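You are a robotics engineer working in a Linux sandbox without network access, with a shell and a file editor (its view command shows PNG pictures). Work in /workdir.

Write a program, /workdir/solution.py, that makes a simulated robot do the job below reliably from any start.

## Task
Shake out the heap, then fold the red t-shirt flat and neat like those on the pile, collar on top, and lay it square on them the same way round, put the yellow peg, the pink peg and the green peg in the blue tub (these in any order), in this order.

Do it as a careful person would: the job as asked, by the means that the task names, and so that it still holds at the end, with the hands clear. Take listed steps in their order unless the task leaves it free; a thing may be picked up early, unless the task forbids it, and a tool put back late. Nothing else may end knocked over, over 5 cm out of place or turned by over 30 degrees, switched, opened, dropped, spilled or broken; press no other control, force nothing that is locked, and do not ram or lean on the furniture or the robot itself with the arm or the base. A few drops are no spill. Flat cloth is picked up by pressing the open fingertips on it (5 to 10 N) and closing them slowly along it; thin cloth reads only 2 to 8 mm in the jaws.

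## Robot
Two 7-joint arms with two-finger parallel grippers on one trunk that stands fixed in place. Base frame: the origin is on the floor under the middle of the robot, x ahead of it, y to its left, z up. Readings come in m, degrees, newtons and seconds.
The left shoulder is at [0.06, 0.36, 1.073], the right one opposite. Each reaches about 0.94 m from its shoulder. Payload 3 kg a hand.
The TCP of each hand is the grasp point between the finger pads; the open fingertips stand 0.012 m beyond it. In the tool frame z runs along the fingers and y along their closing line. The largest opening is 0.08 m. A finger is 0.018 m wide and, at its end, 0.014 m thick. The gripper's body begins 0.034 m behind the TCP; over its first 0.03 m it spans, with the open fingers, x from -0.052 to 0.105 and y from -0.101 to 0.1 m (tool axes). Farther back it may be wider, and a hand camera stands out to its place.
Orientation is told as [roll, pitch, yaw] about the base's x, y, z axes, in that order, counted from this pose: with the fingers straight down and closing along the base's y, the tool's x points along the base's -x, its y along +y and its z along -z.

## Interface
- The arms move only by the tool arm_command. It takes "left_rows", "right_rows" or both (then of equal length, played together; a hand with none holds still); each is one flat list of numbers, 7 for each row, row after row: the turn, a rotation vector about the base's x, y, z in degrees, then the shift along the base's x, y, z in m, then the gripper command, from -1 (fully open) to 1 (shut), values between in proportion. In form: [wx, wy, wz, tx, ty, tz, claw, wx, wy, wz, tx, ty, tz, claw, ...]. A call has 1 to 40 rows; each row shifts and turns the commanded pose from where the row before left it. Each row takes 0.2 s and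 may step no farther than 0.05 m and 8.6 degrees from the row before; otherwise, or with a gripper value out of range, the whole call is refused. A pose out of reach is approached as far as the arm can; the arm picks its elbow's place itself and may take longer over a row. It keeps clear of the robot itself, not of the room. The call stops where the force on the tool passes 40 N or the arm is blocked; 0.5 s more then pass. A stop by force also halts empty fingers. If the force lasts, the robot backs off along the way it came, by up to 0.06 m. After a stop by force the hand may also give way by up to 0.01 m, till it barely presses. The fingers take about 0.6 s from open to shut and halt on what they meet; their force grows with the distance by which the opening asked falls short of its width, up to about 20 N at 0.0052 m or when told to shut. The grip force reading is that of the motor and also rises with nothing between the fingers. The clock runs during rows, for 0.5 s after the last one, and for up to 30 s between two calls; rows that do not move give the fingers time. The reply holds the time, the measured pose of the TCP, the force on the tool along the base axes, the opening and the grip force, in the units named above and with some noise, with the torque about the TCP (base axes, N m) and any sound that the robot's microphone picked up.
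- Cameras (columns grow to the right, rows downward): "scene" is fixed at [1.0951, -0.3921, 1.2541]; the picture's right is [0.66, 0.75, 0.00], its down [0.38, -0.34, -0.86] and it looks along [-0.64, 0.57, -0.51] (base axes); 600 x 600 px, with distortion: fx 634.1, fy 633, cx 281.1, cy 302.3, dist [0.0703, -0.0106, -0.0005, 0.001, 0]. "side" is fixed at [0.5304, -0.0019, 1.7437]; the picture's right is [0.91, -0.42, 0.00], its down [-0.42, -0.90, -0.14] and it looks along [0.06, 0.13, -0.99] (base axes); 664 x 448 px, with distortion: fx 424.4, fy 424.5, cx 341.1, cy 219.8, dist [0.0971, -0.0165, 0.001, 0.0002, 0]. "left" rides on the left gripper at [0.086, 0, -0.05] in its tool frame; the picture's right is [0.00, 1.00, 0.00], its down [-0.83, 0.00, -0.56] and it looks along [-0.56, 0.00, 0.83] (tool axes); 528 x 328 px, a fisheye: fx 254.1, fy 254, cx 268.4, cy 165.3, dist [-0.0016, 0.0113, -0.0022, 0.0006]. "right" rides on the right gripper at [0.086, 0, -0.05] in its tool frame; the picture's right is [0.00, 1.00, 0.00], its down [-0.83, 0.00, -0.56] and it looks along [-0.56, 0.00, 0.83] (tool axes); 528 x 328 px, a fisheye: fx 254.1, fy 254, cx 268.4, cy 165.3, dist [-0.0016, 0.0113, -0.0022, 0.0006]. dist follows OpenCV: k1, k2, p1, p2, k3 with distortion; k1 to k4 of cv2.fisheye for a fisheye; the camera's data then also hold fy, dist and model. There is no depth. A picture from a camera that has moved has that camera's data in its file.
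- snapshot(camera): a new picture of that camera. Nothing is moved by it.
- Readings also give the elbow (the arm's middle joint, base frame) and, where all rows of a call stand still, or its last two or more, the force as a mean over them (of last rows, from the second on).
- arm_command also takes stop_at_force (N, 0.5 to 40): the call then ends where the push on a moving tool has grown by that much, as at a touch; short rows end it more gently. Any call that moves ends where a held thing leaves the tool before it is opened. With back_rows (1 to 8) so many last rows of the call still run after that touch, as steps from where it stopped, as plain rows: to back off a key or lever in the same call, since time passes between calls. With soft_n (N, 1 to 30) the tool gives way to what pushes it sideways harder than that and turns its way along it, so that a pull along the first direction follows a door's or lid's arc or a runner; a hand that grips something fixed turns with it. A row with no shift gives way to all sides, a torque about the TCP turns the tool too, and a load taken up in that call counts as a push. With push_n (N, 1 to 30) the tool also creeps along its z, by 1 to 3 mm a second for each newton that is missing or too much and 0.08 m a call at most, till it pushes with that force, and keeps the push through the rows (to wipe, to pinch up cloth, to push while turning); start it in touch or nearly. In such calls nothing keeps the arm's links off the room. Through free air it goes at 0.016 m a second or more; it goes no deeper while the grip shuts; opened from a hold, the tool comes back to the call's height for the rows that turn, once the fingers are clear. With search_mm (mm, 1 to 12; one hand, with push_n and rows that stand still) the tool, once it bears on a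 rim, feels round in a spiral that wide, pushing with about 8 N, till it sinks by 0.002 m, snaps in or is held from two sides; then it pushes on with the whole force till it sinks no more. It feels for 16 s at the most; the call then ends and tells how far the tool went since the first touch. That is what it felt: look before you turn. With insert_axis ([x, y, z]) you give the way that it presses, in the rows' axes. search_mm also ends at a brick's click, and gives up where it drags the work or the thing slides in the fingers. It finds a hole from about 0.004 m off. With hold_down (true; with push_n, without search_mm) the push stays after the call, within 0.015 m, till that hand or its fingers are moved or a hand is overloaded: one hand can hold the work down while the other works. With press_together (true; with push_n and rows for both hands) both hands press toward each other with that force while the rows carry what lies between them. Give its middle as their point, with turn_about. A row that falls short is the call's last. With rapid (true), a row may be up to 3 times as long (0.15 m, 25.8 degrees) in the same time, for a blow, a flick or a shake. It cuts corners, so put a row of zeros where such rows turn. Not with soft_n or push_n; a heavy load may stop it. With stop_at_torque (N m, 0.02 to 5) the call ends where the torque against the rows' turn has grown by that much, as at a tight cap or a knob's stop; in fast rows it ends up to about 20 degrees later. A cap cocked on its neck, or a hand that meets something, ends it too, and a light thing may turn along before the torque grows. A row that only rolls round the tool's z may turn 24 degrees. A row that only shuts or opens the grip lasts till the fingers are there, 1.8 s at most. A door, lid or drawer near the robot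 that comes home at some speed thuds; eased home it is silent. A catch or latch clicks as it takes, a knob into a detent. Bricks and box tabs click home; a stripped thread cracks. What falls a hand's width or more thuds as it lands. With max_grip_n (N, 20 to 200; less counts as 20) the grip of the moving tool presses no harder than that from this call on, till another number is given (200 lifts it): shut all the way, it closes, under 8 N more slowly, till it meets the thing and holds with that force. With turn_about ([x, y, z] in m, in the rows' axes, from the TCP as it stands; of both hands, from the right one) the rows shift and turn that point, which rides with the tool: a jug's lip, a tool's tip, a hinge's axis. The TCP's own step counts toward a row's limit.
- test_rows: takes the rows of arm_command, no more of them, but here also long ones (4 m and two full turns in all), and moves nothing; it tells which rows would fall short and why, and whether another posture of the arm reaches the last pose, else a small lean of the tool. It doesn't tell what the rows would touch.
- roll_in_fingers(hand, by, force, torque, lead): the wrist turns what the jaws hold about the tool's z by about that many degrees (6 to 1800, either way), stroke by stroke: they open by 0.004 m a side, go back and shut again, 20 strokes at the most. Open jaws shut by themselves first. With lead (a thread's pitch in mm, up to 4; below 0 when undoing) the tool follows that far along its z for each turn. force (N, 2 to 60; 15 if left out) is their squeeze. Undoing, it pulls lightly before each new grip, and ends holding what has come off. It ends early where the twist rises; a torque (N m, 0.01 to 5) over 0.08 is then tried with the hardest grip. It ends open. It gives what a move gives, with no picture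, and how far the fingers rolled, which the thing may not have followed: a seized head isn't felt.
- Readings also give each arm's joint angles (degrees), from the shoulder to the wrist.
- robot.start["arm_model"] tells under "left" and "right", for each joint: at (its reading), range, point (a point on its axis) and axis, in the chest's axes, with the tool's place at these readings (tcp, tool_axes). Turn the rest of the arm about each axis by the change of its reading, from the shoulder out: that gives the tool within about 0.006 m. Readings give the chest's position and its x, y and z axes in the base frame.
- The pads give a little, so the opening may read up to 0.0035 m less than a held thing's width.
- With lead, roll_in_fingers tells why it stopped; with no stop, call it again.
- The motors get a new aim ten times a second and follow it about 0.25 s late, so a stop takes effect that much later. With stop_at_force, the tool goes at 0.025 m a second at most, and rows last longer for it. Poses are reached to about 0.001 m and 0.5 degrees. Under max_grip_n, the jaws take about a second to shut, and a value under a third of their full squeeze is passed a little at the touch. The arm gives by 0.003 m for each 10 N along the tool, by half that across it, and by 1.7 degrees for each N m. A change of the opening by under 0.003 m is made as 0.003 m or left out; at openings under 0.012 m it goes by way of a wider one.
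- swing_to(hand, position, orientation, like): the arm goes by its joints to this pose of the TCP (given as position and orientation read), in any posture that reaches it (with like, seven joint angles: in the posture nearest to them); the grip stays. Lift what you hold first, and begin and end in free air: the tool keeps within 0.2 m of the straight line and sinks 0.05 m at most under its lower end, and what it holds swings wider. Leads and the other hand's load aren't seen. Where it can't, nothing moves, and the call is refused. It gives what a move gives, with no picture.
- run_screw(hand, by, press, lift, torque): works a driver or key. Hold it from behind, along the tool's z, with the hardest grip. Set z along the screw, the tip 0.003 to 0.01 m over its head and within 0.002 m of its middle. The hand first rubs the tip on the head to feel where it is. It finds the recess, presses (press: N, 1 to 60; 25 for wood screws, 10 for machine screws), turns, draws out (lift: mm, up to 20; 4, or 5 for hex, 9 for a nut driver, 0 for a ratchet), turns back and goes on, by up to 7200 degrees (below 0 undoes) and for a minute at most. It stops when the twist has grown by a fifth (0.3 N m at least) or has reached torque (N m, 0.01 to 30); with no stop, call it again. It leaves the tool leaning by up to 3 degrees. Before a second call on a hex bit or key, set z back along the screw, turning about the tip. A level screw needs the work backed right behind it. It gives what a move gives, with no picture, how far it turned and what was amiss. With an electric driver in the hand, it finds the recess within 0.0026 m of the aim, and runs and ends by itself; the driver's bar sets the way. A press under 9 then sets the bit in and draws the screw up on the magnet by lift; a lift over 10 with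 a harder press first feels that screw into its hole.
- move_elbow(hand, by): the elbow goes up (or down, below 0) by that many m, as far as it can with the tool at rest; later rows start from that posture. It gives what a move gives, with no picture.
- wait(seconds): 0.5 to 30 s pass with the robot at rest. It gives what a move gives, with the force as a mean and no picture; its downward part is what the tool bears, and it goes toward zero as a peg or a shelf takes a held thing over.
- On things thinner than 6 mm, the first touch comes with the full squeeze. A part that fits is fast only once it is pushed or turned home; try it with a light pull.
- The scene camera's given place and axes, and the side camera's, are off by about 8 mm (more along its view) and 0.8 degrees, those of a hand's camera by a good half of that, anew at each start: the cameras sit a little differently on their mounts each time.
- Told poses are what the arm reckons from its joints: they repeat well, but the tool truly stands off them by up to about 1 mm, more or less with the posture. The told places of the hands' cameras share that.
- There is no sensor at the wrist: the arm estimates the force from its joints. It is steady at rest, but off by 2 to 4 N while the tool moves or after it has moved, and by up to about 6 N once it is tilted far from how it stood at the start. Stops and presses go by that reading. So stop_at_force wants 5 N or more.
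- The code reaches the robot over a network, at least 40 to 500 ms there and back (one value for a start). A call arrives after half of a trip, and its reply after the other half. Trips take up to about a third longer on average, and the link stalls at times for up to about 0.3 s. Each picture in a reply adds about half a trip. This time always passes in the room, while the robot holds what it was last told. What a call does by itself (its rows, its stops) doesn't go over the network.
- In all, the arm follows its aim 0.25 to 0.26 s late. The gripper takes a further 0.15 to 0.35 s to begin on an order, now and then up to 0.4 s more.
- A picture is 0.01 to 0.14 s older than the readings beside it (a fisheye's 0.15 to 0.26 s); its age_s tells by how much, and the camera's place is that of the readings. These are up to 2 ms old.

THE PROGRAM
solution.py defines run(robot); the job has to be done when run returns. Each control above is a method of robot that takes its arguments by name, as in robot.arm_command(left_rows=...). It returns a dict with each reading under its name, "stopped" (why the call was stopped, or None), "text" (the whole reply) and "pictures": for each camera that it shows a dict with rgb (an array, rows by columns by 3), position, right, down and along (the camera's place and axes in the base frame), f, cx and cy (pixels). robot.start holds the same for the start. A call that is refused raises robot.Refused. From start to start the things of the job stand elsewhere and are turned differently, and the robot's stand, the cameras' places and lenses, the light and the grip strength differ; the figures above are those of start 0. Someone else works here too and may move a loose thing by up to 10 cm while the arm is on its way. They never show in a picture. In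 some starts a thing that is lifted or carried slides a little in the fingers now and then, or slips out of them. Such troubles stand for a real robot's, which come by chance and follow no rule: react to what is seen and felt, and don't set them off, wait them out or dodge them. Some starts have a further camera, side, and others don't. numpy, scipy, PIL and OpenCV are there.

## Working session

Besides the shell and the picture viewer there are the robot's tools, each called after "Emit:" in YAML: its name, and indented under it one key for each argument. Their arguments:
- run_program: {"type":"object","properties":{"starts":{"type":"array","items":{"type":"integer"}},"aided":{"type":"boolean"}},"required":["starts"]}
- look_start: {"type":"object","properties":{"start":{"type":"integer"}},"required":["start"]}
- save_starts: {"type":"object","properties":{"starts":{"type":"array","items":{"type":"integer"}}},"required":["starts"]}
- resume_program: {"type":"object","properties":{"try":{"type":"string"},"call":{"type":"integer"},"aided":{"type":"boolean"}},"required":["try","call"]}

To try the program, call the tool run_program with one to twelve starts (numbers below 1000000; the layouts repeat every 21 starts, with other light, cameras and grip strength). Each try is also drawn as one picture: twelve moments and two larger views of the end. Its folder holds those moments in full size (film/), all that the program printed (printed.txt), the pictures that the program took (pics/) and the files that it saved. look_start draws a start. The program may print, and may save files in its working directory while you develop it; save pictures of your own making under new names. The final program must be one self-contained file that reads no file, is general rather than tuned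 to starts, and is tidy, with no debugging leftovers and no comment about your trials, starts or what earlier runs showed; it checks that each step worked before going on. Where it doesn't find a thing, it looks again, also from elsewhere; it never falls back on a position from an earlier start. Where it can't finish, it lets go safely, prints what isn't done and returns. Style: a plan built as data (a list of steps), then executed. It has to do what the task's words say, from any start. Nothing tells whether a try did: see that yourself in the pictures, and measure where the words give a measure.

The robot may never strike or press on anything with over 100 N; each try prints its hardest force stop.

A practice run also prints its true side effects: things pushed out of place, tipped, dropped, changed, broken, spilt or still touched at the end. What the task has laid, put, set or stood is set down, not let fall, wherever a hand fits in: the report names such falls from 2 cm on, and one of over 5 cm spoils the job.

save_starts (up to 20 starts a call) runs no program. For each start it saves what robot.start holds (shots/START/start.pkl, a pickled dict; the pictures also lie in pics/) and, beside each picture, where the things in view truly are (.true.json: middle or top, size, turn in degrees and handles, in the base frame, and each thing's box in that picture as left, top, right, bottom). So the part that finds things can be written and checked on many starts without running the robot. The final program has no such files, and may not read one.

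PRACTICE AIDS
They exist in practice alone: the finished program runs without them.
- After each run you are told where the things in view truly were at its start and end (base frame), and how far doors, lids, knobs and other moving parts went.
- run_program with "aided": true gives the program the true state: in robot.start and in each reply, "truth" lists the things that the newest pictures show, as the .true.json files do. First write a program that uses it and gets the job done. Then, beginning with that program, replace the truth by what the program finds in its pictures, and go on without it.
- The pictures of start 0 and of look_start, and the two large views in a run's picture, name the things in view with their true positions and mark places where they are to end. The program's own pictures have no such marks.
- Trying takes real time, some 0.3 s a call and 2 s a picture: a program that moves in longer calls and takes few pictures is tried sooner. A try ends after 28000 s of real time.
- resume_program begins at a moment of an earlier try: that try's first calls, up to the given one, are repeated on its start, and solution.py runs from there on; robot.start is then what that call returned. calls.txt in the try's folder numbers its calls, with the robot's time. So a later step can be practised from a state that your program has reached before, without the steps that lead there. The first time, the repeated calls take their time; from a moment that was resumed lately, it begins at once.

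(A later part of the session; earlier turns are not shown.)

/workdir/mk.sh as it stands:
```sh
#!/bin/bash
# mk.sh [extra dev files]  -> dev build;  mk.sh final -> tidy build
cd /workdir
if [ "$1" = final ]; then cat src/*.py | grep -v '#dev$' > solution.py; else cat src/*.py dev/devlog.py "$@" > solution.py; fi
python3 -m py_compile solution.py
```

Emit:
run_program:
  starts: [117,113,119,120,122,123,124,125]

```text
start 117: the program ran to its end; ended at 476 s after 221 calls; force stops 0; side effects: none; picture: runs/054_start117/film.png
truly, at the start (base frame, m): small red t-shirt middle [0.767, -0.109, 0.772], its own corners (two of the hem, then the upper outer ends) [[0.846, -0.105, 0.741], [0.774, -0.114, 0.741], [0.718, -0.011, 0.741], [0.822, -0.186, 0.741]], the middle of its top edge [0.683, -0.087, 0.745], 20% lying open; yellow peg middle [0.57, 0.39, 0.749], turned -90.0 degrees; peg tub top [0.605, 0.23, 0.744], turned -87.0 degrees; pink peg middle [0.629, 0.399, 0.749], turned -69.0 degrees; green peg middle [0.706, 0.404, 0.749], turned -97.0 degrees; blue tub middle [0.605, 0.23, 0.765], turned -87.0 degrees; folded green t-shirt middle [0.843, 0.215, 0.771], turned -84.0 degrees; folded blue t-shirt middle [0.846, 0.221, 0.75], turned -85.0 degrees
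truly, at the end (base frame, m): small red t-shirt middle [0.842, 0.218, 0.795], its own corners (two of the hem, then the upper outer ends) [[0.929, 0.256, 0.783], [0.91, 0.189, 0.784], [0.888, 0.231, 0.787], [0.912, 0.17, 0.801]], the middle of its top edge [0.96, 0.19, 0.783], 28% lying open; yellow peg middle [0.617, 0.25, 0.753], turned -32.0 degrees; peg tub top [0.605, 0.23, 0.744], turned -87.0 degrees; pink peg middle [0.592, 0.214, 0.753], turned -45.0 degrees; green peg middle [0.606, 0.228, 0.761], turned -45.0 degrees; blue tub middle [0.605, 0.23, 0.765], turned -87.0 degrees; washing basket middle [0.767, -0.467, 0.785], turned -6.0 degrees
Done.

start 113: the program ran to its end; ended at 478 s after 198 calls; force stops 0; side effects: tee pile was pushed out of place; child tee is still touched; picture: runs/054_start113/film.png
truly, at the start (base frame, m): small red t-shirt middle [0.77, -0.013, 0.775], its own corners (two of the hem, then the upper outer ends) [[0.763, -0.057, 0.741], [0.743, -0.007, 0.742], [0.76, 0.103, 0.741], [0.828, -0.053, 0.741]], the middle of its top edge [0.771, 0.017, 0.796], 18% lying open; yellow peg middle [0.57, 0.49, 0.749], turned -93.0 degrees; peg tub top [0.626, 0.324, 0.744], turned -85.0 degrees; pink peg middle [0.633, 0.49, 0.749], turned -107.0 degrees; green peg middle [0.709, 0.501, 0.749], turned -59.0 degrees; blue tub middle [0.626, 0.324, 0.765], turned -85.0 degrees
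truly, at the end (base frame, m): small red t-shirt middle [0.756, 0.107, 0.799], its own corners (two of the hem, then the upper outer ends) [[0.853, 0.117, 0.783], [0.805, 0.068, 0.796], [0.808, 0.1, 0.79], [0.776, 0.054, 0.81]], the middle of its top edge [0.863, 0.067, 0.785], 25% lying open; yellow peg middle [0.57, 0.49, 0.749], turned -93.0 degrees; peg tub top [0.626, 0.324, 0.744], turned -85.0 degrees; pink peg middle [0.633, 0.49, 0.749], turned -107.0 degrees; green peg middle [0.709, 0.501, 0.749], turned -59.0 degrees; folded green t-shirt middle [0.761, 0.107, 0.771], turned -109.0 degrees; folded blue t-shirt middle [0.761, 0.108, 0.75], turned -111.0 degrees; blue tub middle [0.626, 0.324, 0.765], turned -85.0 degrees
CUT OFF by the practice time cap at 478.3 real 2379
Setback at 'lay the shirt on the pile': practice time cap
Not done: lay the shirt on the pile; slide the pile back to its place; put the yellow peg in the tub; put the pink peg in the tub; put the green peg in the tub

start 119: the program ran to its end; ended at 481 s after 222 calls; force stops 3, the hardest at 40 N; side effects: none; picture: runs/054_start119/film.png
truly, at the start (base frame, m): small red t-shirt middle [0.77, -0.113, 0.775], its own corners (two of the hem, then the upper outer ends) [[0.763, -0.157, 0.741], [0.743, -0.107, 0.742], [0.76, 0.003, 0.741], [0.828, -0.153, 0.741]], the middle of its top edge [0.771, -0.083, 0.796], 18% lying open; yellow peg middle [0.563, 0.424, 0.749], turned 124.0 degrees; peg tub top [0.633, 0.235, 0.744], turned -113.0 degrees; pink peg middle [0.635, 0.413, 0.749], turned -82.0 degrees; green peg middle [0.687, 0.401, 0.749], turned -86.0 degrees; blue tub middle [0.633, 0.235, 0.765], turned -113.0 degrees
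truly, at the end (base frame, m): small red t-shirt middle [0.881, 0.246, 0.795], its own corners (two of the hem, then the upper outer ends) [[0.958, 0.235, 0.786], [0.908, 0.161, 0.787], [0.921, 0.22, 0.787], [0.908, 0.175, 0.8]], the middle of its top edge [0.992, 0.185, 0.775], 29% lying open; yellow peg middle [0.648, 0.249, 0.753], turned 132.0 degrees; peg tub top [0.634, 0.237, 0.744], turned -113.0 degrees; pink peg middle [0.635, 0.413, 0.749], turned -82.0 degrees; green peg middle [0.687, 0.401, 0.749], turned -86.0 degrees; blue tub middle [0.634, 0.237, 0.765], turned -113.0 degrees; folded green t-shirt middle [0.883, 0.239, 0.771], turned -120.0 degrees; folded blue t-shirt middle [0.884, 0.246, 0.75], turned -121.0 degrees; washing basket middle [0.763, -0.465, 0.785], turned 5.0 degrees
Setback at 'find the table and the heap': stopped in row 17 (right hand): the force on the tool passed its limit at 40 N (the readings are from after the stop); the commanded pose is now the measured one
CUT OFF by the practice time cap at 480.8 real 1916
The pink peg needs another go: practice time cap
Setback at 'put the pink peg in the tub': practice time cap
Not done: put the pink peg in the tub; put the green peg in the tub

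start 120: the program ran to its end; ended at 482 s after 188 calls; force stops 0; side effects: none; picture: runs/054_start120/film.png
truly, at the start (base frame, m): small red t-shirt middle [0.773, 0.059, 0.772], its own corners (two of the hem, then the upper outer ends) [[0.694, 0.055, 0.741], [0.766, 0.064, 0.741], [0.822, -0.039, 0.741], [0.718, 0.136, 0.741]], the middle of its top edge [0.857, 0.037, 0.745], 21% lying open; yellow peg middle [0.55, 0.538, 0.749], turned -135.0 degrees; peg tub top [0.621, 0.331, 0.744], turned -85.0 degrees; pink peg middle [0.632, 0.492, 0.749], turned -108.0 degrees; green peg middle [0.685, 0.522, 0.749], turned -86.0 degrees; blue tub middle [0.621, 0.331, 0.765], turned -85.0 degrees
truly, at the end (base frame, m): small red t-shirt middle [0.871, 0.322, 0.795], its own corners (two of the hem, then the upper outer ends) [[0.956, 0.364, 0.785], [0.92, 0.288, 0.788], [0.938, 0.343, 0.783], [0.926, 0.26, 0.806]], the middle of its top edge [0.993, 0.281, 0.778], 30% lying open; yellow peg middle [0.55, 0.538, 0.749], turned -135.0 degrees; peg tub top [0.621, 0.331, 0.744], turned -85.0 degrees; pink peg middle [0.632, 0.492, 0.749], turned -108.0 degrees; green peg middle [0.685, 0.522, 0.749], turned -86.0 degrees; folded green t-shirt middle [0.881, 0.323, 0.771], turned -105.0 degrees; folded blue t-shirt middle [0.881, 0.322, 0.75], turned -106.0 degrees; blue tub middle [0.621, 0.331, 0.765], turned -85.0 degrees; washing basket middle [0.789, -0.318, 0.785], turned 15.0 degrees
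CUT OFF by the practice time cap at 482.3 real 2110
Setback at 'slide the pile back to its place': practice time cap
Not done: slide the pile back to its place; put the yellow peg in the tub; put the pink peg in the tub; put the green peg in the tub

start 122: the program ran to its end; ended at 451 s after 192 calls; force stops 0; side effects: child tee is still touched; picture: runs/054_start122/film.png
truly, at the start (base frame, m): small red t-shirt middle [0.77, -0.013, 0.775], its own corners (two of the hem, then the upper outer ends) [[0.763, -0.057, 0.741], [0.743, -0.007, 0.742], [0.76, 0.103, 0.741], [0.828, -0.053, 0.741]], the middle of its top edge [0.771, 0.017, 0.796], 18% lying open; yellow peg middle [0.572, 0.502, 0.749], turned -94.0 degrees; peg tub top [0.62, 0.37, 0.744], turned -88.0 degrees; pink peg middle [0.63, 0.51, 0.749], turned -99.0 degrees; green peg middle [0.684, 0.504, 0.749], turned -100.0 degrees; blue tub middle [0.62, 0.37, 0.765], turned -88.0 degrees
truly, at the end (base frame, m): small red t-shirt middle [0.73, -0.03, 0.753], its own corners (two of the hem, then the upper outer ends) [[0.59, -0.146, 0.742], [0.607, 0.153, 0.741], [0.848, 0.152, 0.814], [0.8, -0.141, 0.755]], the middle of its top edge [0.773, -0.08, 0.746], 62% lying open; yellow peg middle [0.572, 0.502, 0.749], turned -94.0 degrees; peg tub top [0.62, 0.37, 0.744], turned -88.0 degrees; pink peg middle [0.63, 0.51, 0.749], turned -99.0 degrees; green peg middle [0.684, 0.504, 0.749], turned -100.0 degrees; folded green t-shirt middle [0.858, 0.336, 0.771], turned -101.0 degrees; folded blue t-shirt middle [0.858, 0.331, 0.75], turned -102.0 degrees; washing basket middle [0.754, -0.389, 0.785], turned 7.0 degrees; blue tub middle [0.62, 0.37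, 0.765], turned -88.0 degrees
CUT OFF by the practice time cap at 450.6 real 2379
Setback at 'shake out the heap': practice time cap
Not done: shake out the heap; lay a shoulder of the shirt bare; spread the shirt out; smooth it with its chest up; fold its sides under; fold it in half; bring the pile within reach; lay the shirt on the pile; slide the pile back to its place; put the yellow peg in the tub; put the pink peg in the tub; put the green peg in the tub

start 123: the program ran to its end; ended at 481 s after 201 calls; force stops 0; side effects: none; picture: runs/054_start123/film.png
truly, at the start (base frame, m): small red t-shirt middle [0.77, -0.113, 0.775], its own corners (two of the hem, then the upper outer ends) [[0.763, -0.157, 0.741], [0.743, -0.107, 0.742], [0.76, 0.003, 0.741], [0.828, -0.153, 0.741]], the middle of its top edge [0.771, -0.083, 0.796], 18% lying open; yellow peg middle [0.552, 0.373, 0.749], turned 74.0 degrees; peg tub top [0.616, 0.188, 0.744], turned -75.0 degrees; pink peg middle [0.614, 0.4, 0.749], turned -77.0 degrees; green peg middle [0.682, 0.353, 0.749], turned -86.0 degrees; blue tub middle [0.616, 0.188, 0.765], turned -75.0 degrees
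truly, at the end (base frame, m): small red t-shirt middle [0.901, 0.275, 0.795], its own corners (two of the hem, then the upper outer ends) [[0.975, 0.285, 0.783], [0.955, 0.221, 0.784], [0.958, 0.277, 0.783], [0.965, 0.227, 0.791]], the middle of its top edge [1.014, 0.23, 0.776], 30% lying open; yellow peg middle [0.636, 0.205, 0.753], turned 111.0 degrees; peg tub top [0.618, 0.199, 0.744], turned -68.0 degrees; pink peg middle [0.614, 0.4, 0.749], turned -77.0 degrees; green peg middle [0.682, 0.353, 0.749], turned -86.0 degrees; blue tub middle [0.618, 0.199, 0.765], turned -68.0 degrees; folded blue t-shirt middle [0.903, 0.278, 0.75], turned -113.0 degrees; folded green t-shirt middle [0.902, 0.273, 0.771], turned -112.0 degrees; washing basket middle [0.733, -0.472, 0.785], turned -3.0 degrees
CUT OFF by the practice time cap at 481.1 real 1958
The pink peg needs another go: practice time cap
Setback at 'put the pink peg in the tub': practice time cap
Not done: put the pink peg in the tub; put the green peg in the tub

start 124: the program ran to its end; ended at 471 s after 210 calls; force stops 0; side effects: none; picture: runs/054_start124/film.png
truly, at the start (base frame, m): small red t-shirt middle [0.767, -0.01, 0.772], its own corners (two of the hem, then the upper outer ends) [[0.846, -0.005, 0.741], [0.774, -0.014, 0.741], [0.718, 0.089, 0.741], [0.822, -0.086, 0.741]], the middle of its top edge [0.683, 0.013, 0.745], 20% lying open; yellow peg middle [0.58, 0.504, 0.749], turned -101.0 degrees; peg tub top [0.645, 0.342, 0.744], turned -96.0 degrees; pink peg middle [0.63, 0.505, 0.749], turned -95.0 degrees; green peg middle [0.687, 0.482, 0.749], turned -74.0 degrees; blue tub middle [0.645, 0.342, 0.765], turned -96.0 degrees
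truly, at the end (base frame, m): small red t-shirt middle [0.868, 0.378, 0.794], its own corners (two of the hem, then the upper outer ends) [[0.954, 0.418, 0.788], [0.933, 0.347, 0.785], [0.916, 0.396, 0.79], [0.933, 0.344, 0.801]], the middle of its top edge [0.984, 0.367, 0.776], 29% lying open; yellow peg middle [0.647, 0.358, 0.753], turned -6.0 degrees; peg tub top [0.645, 0.342, 0.744], turned -96.0 degrees; pink peg middle [0.641, 0.323, 0.753], turned -3.0 degrees; green peg middle [0.646, 0.34, 0.771], turned -38.0 degrees; blue tub middle [0.645, 0.342, 0.765], turned -96.0 degrees; washing basket middle [0.797, -0.401, 0.785], turned 8.0 degrees
Done.

start 125: the program ran to its end; ended at 473 s after 184 calls; force stops 0; side effects: none; picture: runs/054_start125/film.png
truly, at the start (base frame, m): small red t-shirt middle [0.77, -0.087, 0.775], its own corners (two of the hem, then the upper outer ends) [[0.777, -0.044, 0.741], [0.797, -0.094, 0.742], [0.779, -0.203, 0.741], [0.712, -0.048, 0.741]], the middle of its top edge [0.769, -0.117, 0.797], 18% lying open; yellow peg middle [0.552, 0.438, 0.749], turned -94.0 degrees; peg tub top [0.609, 0.218, 0.744], turned -97.0 degrees; pink peg middle [0.636, 0.446, 0.749], turned 86.0 degrees; green peg middle [0.697, 0.41, 0.749], turned -88.0 degrees; blue tub middle [0.609, 0.218, 0.765], turned -97.0 degrees
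truly, at the end (base frame, m): small red t-shirt middle [0.648, -0.197, 0.756], its own corners (two of the hem, then the upper outer ends) [[0.723, -0.141, 0.748], [0.692, -0.235, 0.748], [0.689, -0.219, 0.747], [0.711, -0.243, 0.751]], the middle of its top edge [0.773, -0.207, 0.742], 28% lying open; yellow peg middle [0.552, 0.438, 0.749], turned -94.0 degrees; peg tub top [0.609, 0.218, 0.744], turned -97.0 degrees; pink peg middle [0.636, 0.446, 0.749], turned 86.0 degrees; green peg middle [0.697, 0.41, 0.749], turned -88.0 degrees; folded green t-shirt middle [0.851, 0.238, 0.771], turned -90.0 degrees; folded blue t-shirt middle [0.853, 0.239, 0.75], turned -92.0 degrees; blue tub middle [0.609, 0.218, 0.765], turned -97.0 degrees; washing basket middle [0.761, -0.491, 0.785], turned -1.0 degrees
CUT OFF by the practice time cap at 473.1 real 2345
Setback at 'bring the pile within reach': practice time cap
Not done: bring the pile within reach; lay the shirt on the pile; slide the pile back to its place; put the yellow peg in the tub; put the pink peg in the tub; put the green peg in the tub
```

```bash
cd /workdir; ./mk.sh final; cmp solution.py old/solution_053.py && echo restored
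```

```text
restored
```

Emit:
run_program:
  starts: [114]

```text
start 114: the program ran to its end; ended at 3 s after 3 calls; force stops 0; side effects: none; picture: runs/055_start114/film.png
truly, at the start (base frame, m): small red t-shirt middle [0.536, -0.549, 0.772], its own corners (two of the hem, then the upper outer ends) [[0.595, -0.601, 0.741], [0.538, -0.557, 0.741], [0.57, -0.445, 0.741], [0.52, -0.642, 0.741]], the middle of its top edge [0.492, -0.474, 0.745], 20% lying open; yellow peg middle [0.719, -0.091, 0.749], turned -122.0 degrees; peg tub top [0.666, -0.24, 0.744], turned -145.0 degrees; pink peg middle [0.784, -0.109, 0.749], turned -138.0 degrees; green peg middle [0.786, -0.166, 0.749], turned -136.0 degrees; blue tub middle [0.666, -0.24, 0.765], turned -145.0 degrees; folded green t-shirt middle [0.861, -0.396, 0.771], turned -128.0 degrees
truly, at the end (base frame, m): small red t-shirt middle [0.536, -0.549, 0.772], its own corners (two of the hem, then the upper outer ends) [[0.595, -0.601, 0.741], [0.538, -0.557, 0.741], [0.57, -0.445, 0.741], [0.52, -0.642, 0.741]], the middle of its top edge [0.492, -0.474, 0.745], 20% lying open; yellow peg middle [0.719, -0.091, 0.749], turned -122.0 degrees; peg tub top [0.666, -0.24, 0.744], turned -145.0 degrees; pink peg middle [0.784, -0.109, 0.749], turned -138.0 degrees; green peg middle [0.786, -0.166, 0.749], turned -136.0 degrees
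Setback at 'find the table and the heap': the table stands too far from the left arm to fold with both hands
Not done: find the table and the heap; shake out the heap; lay a shoulder of the shirt bare; spread the shirt out; smooth it with its chest up; fold its sides under; fold it in half; bring the pile within reach; lay the shirt on the pile; slide the pile back to its place; put the yellow peg in the tub; put the pink peg in the tub; put the green peg in the tub
```

```bash
cd /workdir; grep -c -i -E "practice|_capped|#dev|note\(|shot\(station|Spy|open\(" solution.py; grep -n -i -E "practice|_capped|#dev|note\(|Spy|open\(" solution.py | head; timeout 40 python3 dev/t_end.py 054 117 124 119 123; head -22 runs/054_start119/calls.txt; grep -n -i "stop" runs/054_start119/calls.txt | head
```

```text
0
117 207_left.png cam [0.644 0.223 1.172] middle [0.852 0.217] ang -7.1 size [0.229 0.193] fill 0.87 out 0.010
124 195_left.png cam [0.672 0.386 1.172] middle [0.869 0.381] ang -9.9 size [0.212 0.206] fill 0.88 out 0.013
119 242_left.png cam [0.688 0.244 1.166] middle [0.884 0.236] ang -27.9 size [0.225 0.197] fill 0.88 out 0.010
123 218_left.png cam [0.702 0.282 1.171] middle [0.91  0.278] ang -26.6 size [0.23  0.206] fill 0.84 out 0.017
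1 2.4 s arm_command
2 2.5 s snapshot
3 2.7 s snapshot
4 6.2 s arm_command
5 6.3 s snapshot
6 6.5 s snapshot
7 9.6 s arm_command
8 9.8 s snapshot
9 10.0 s snapshot
10 12.5 s arm_command
11 12.6 s snapshot
12 12.9 s snapshot
13 16.0 s arm_command
14 16.1 s snapshot
15 16.4 s snapshot
16 21.0 s arm_command
17 21.1 s snapshot
18 21.3 s snapshot
19 23.9 s arm_command
20 24.0 s snapshot
21 24.2 s snapshot
22 28.4 s arm_command
```

View /workdir/dev/m.jpg

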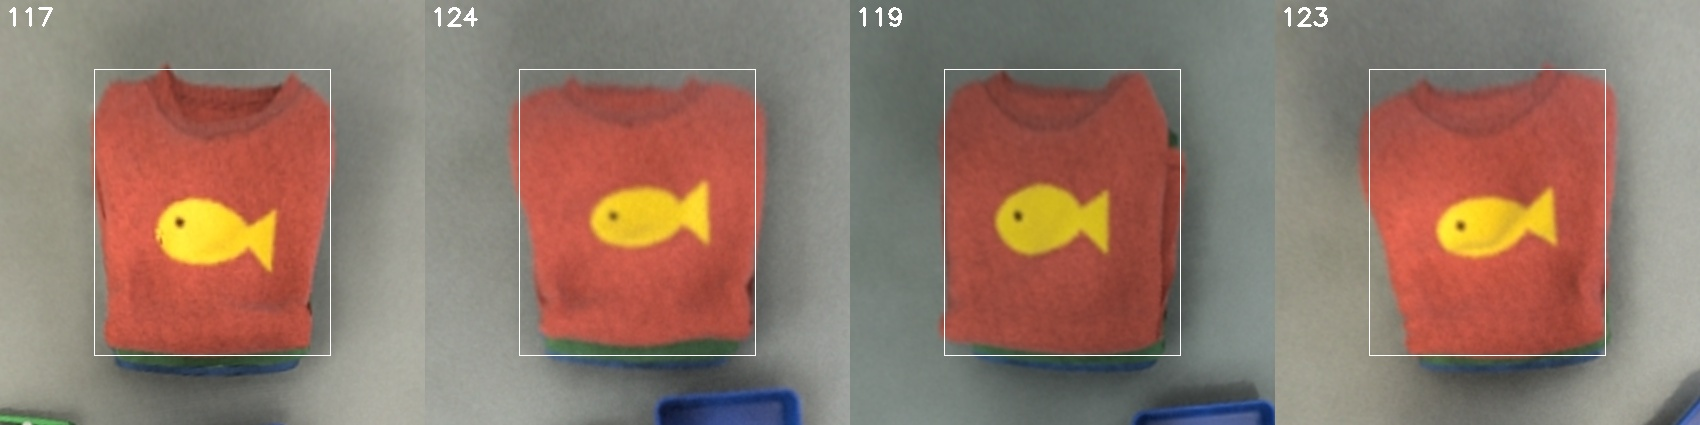

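View /workdir/runs/054_start119/film.png

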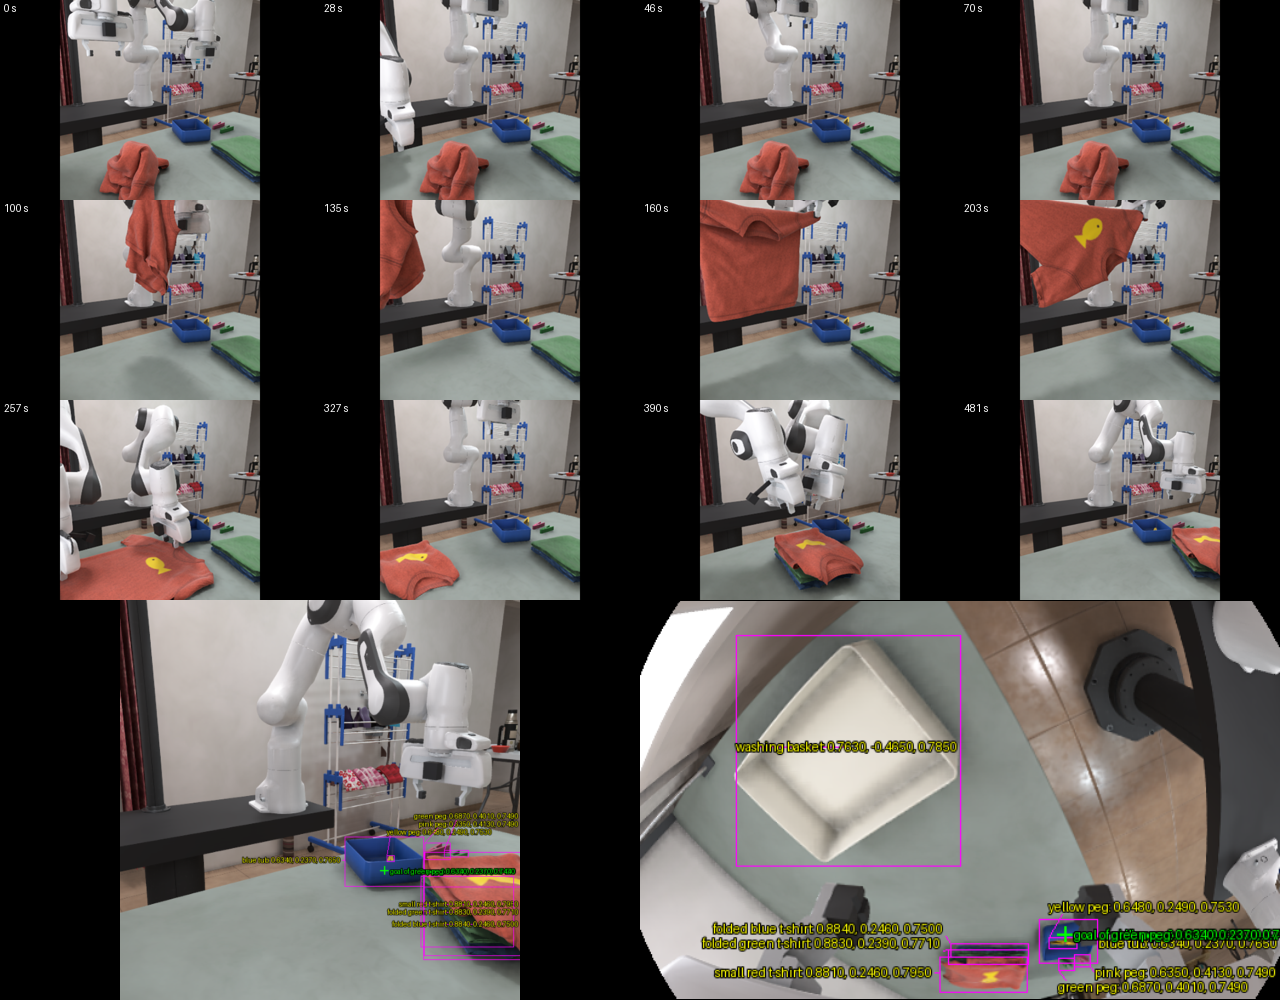

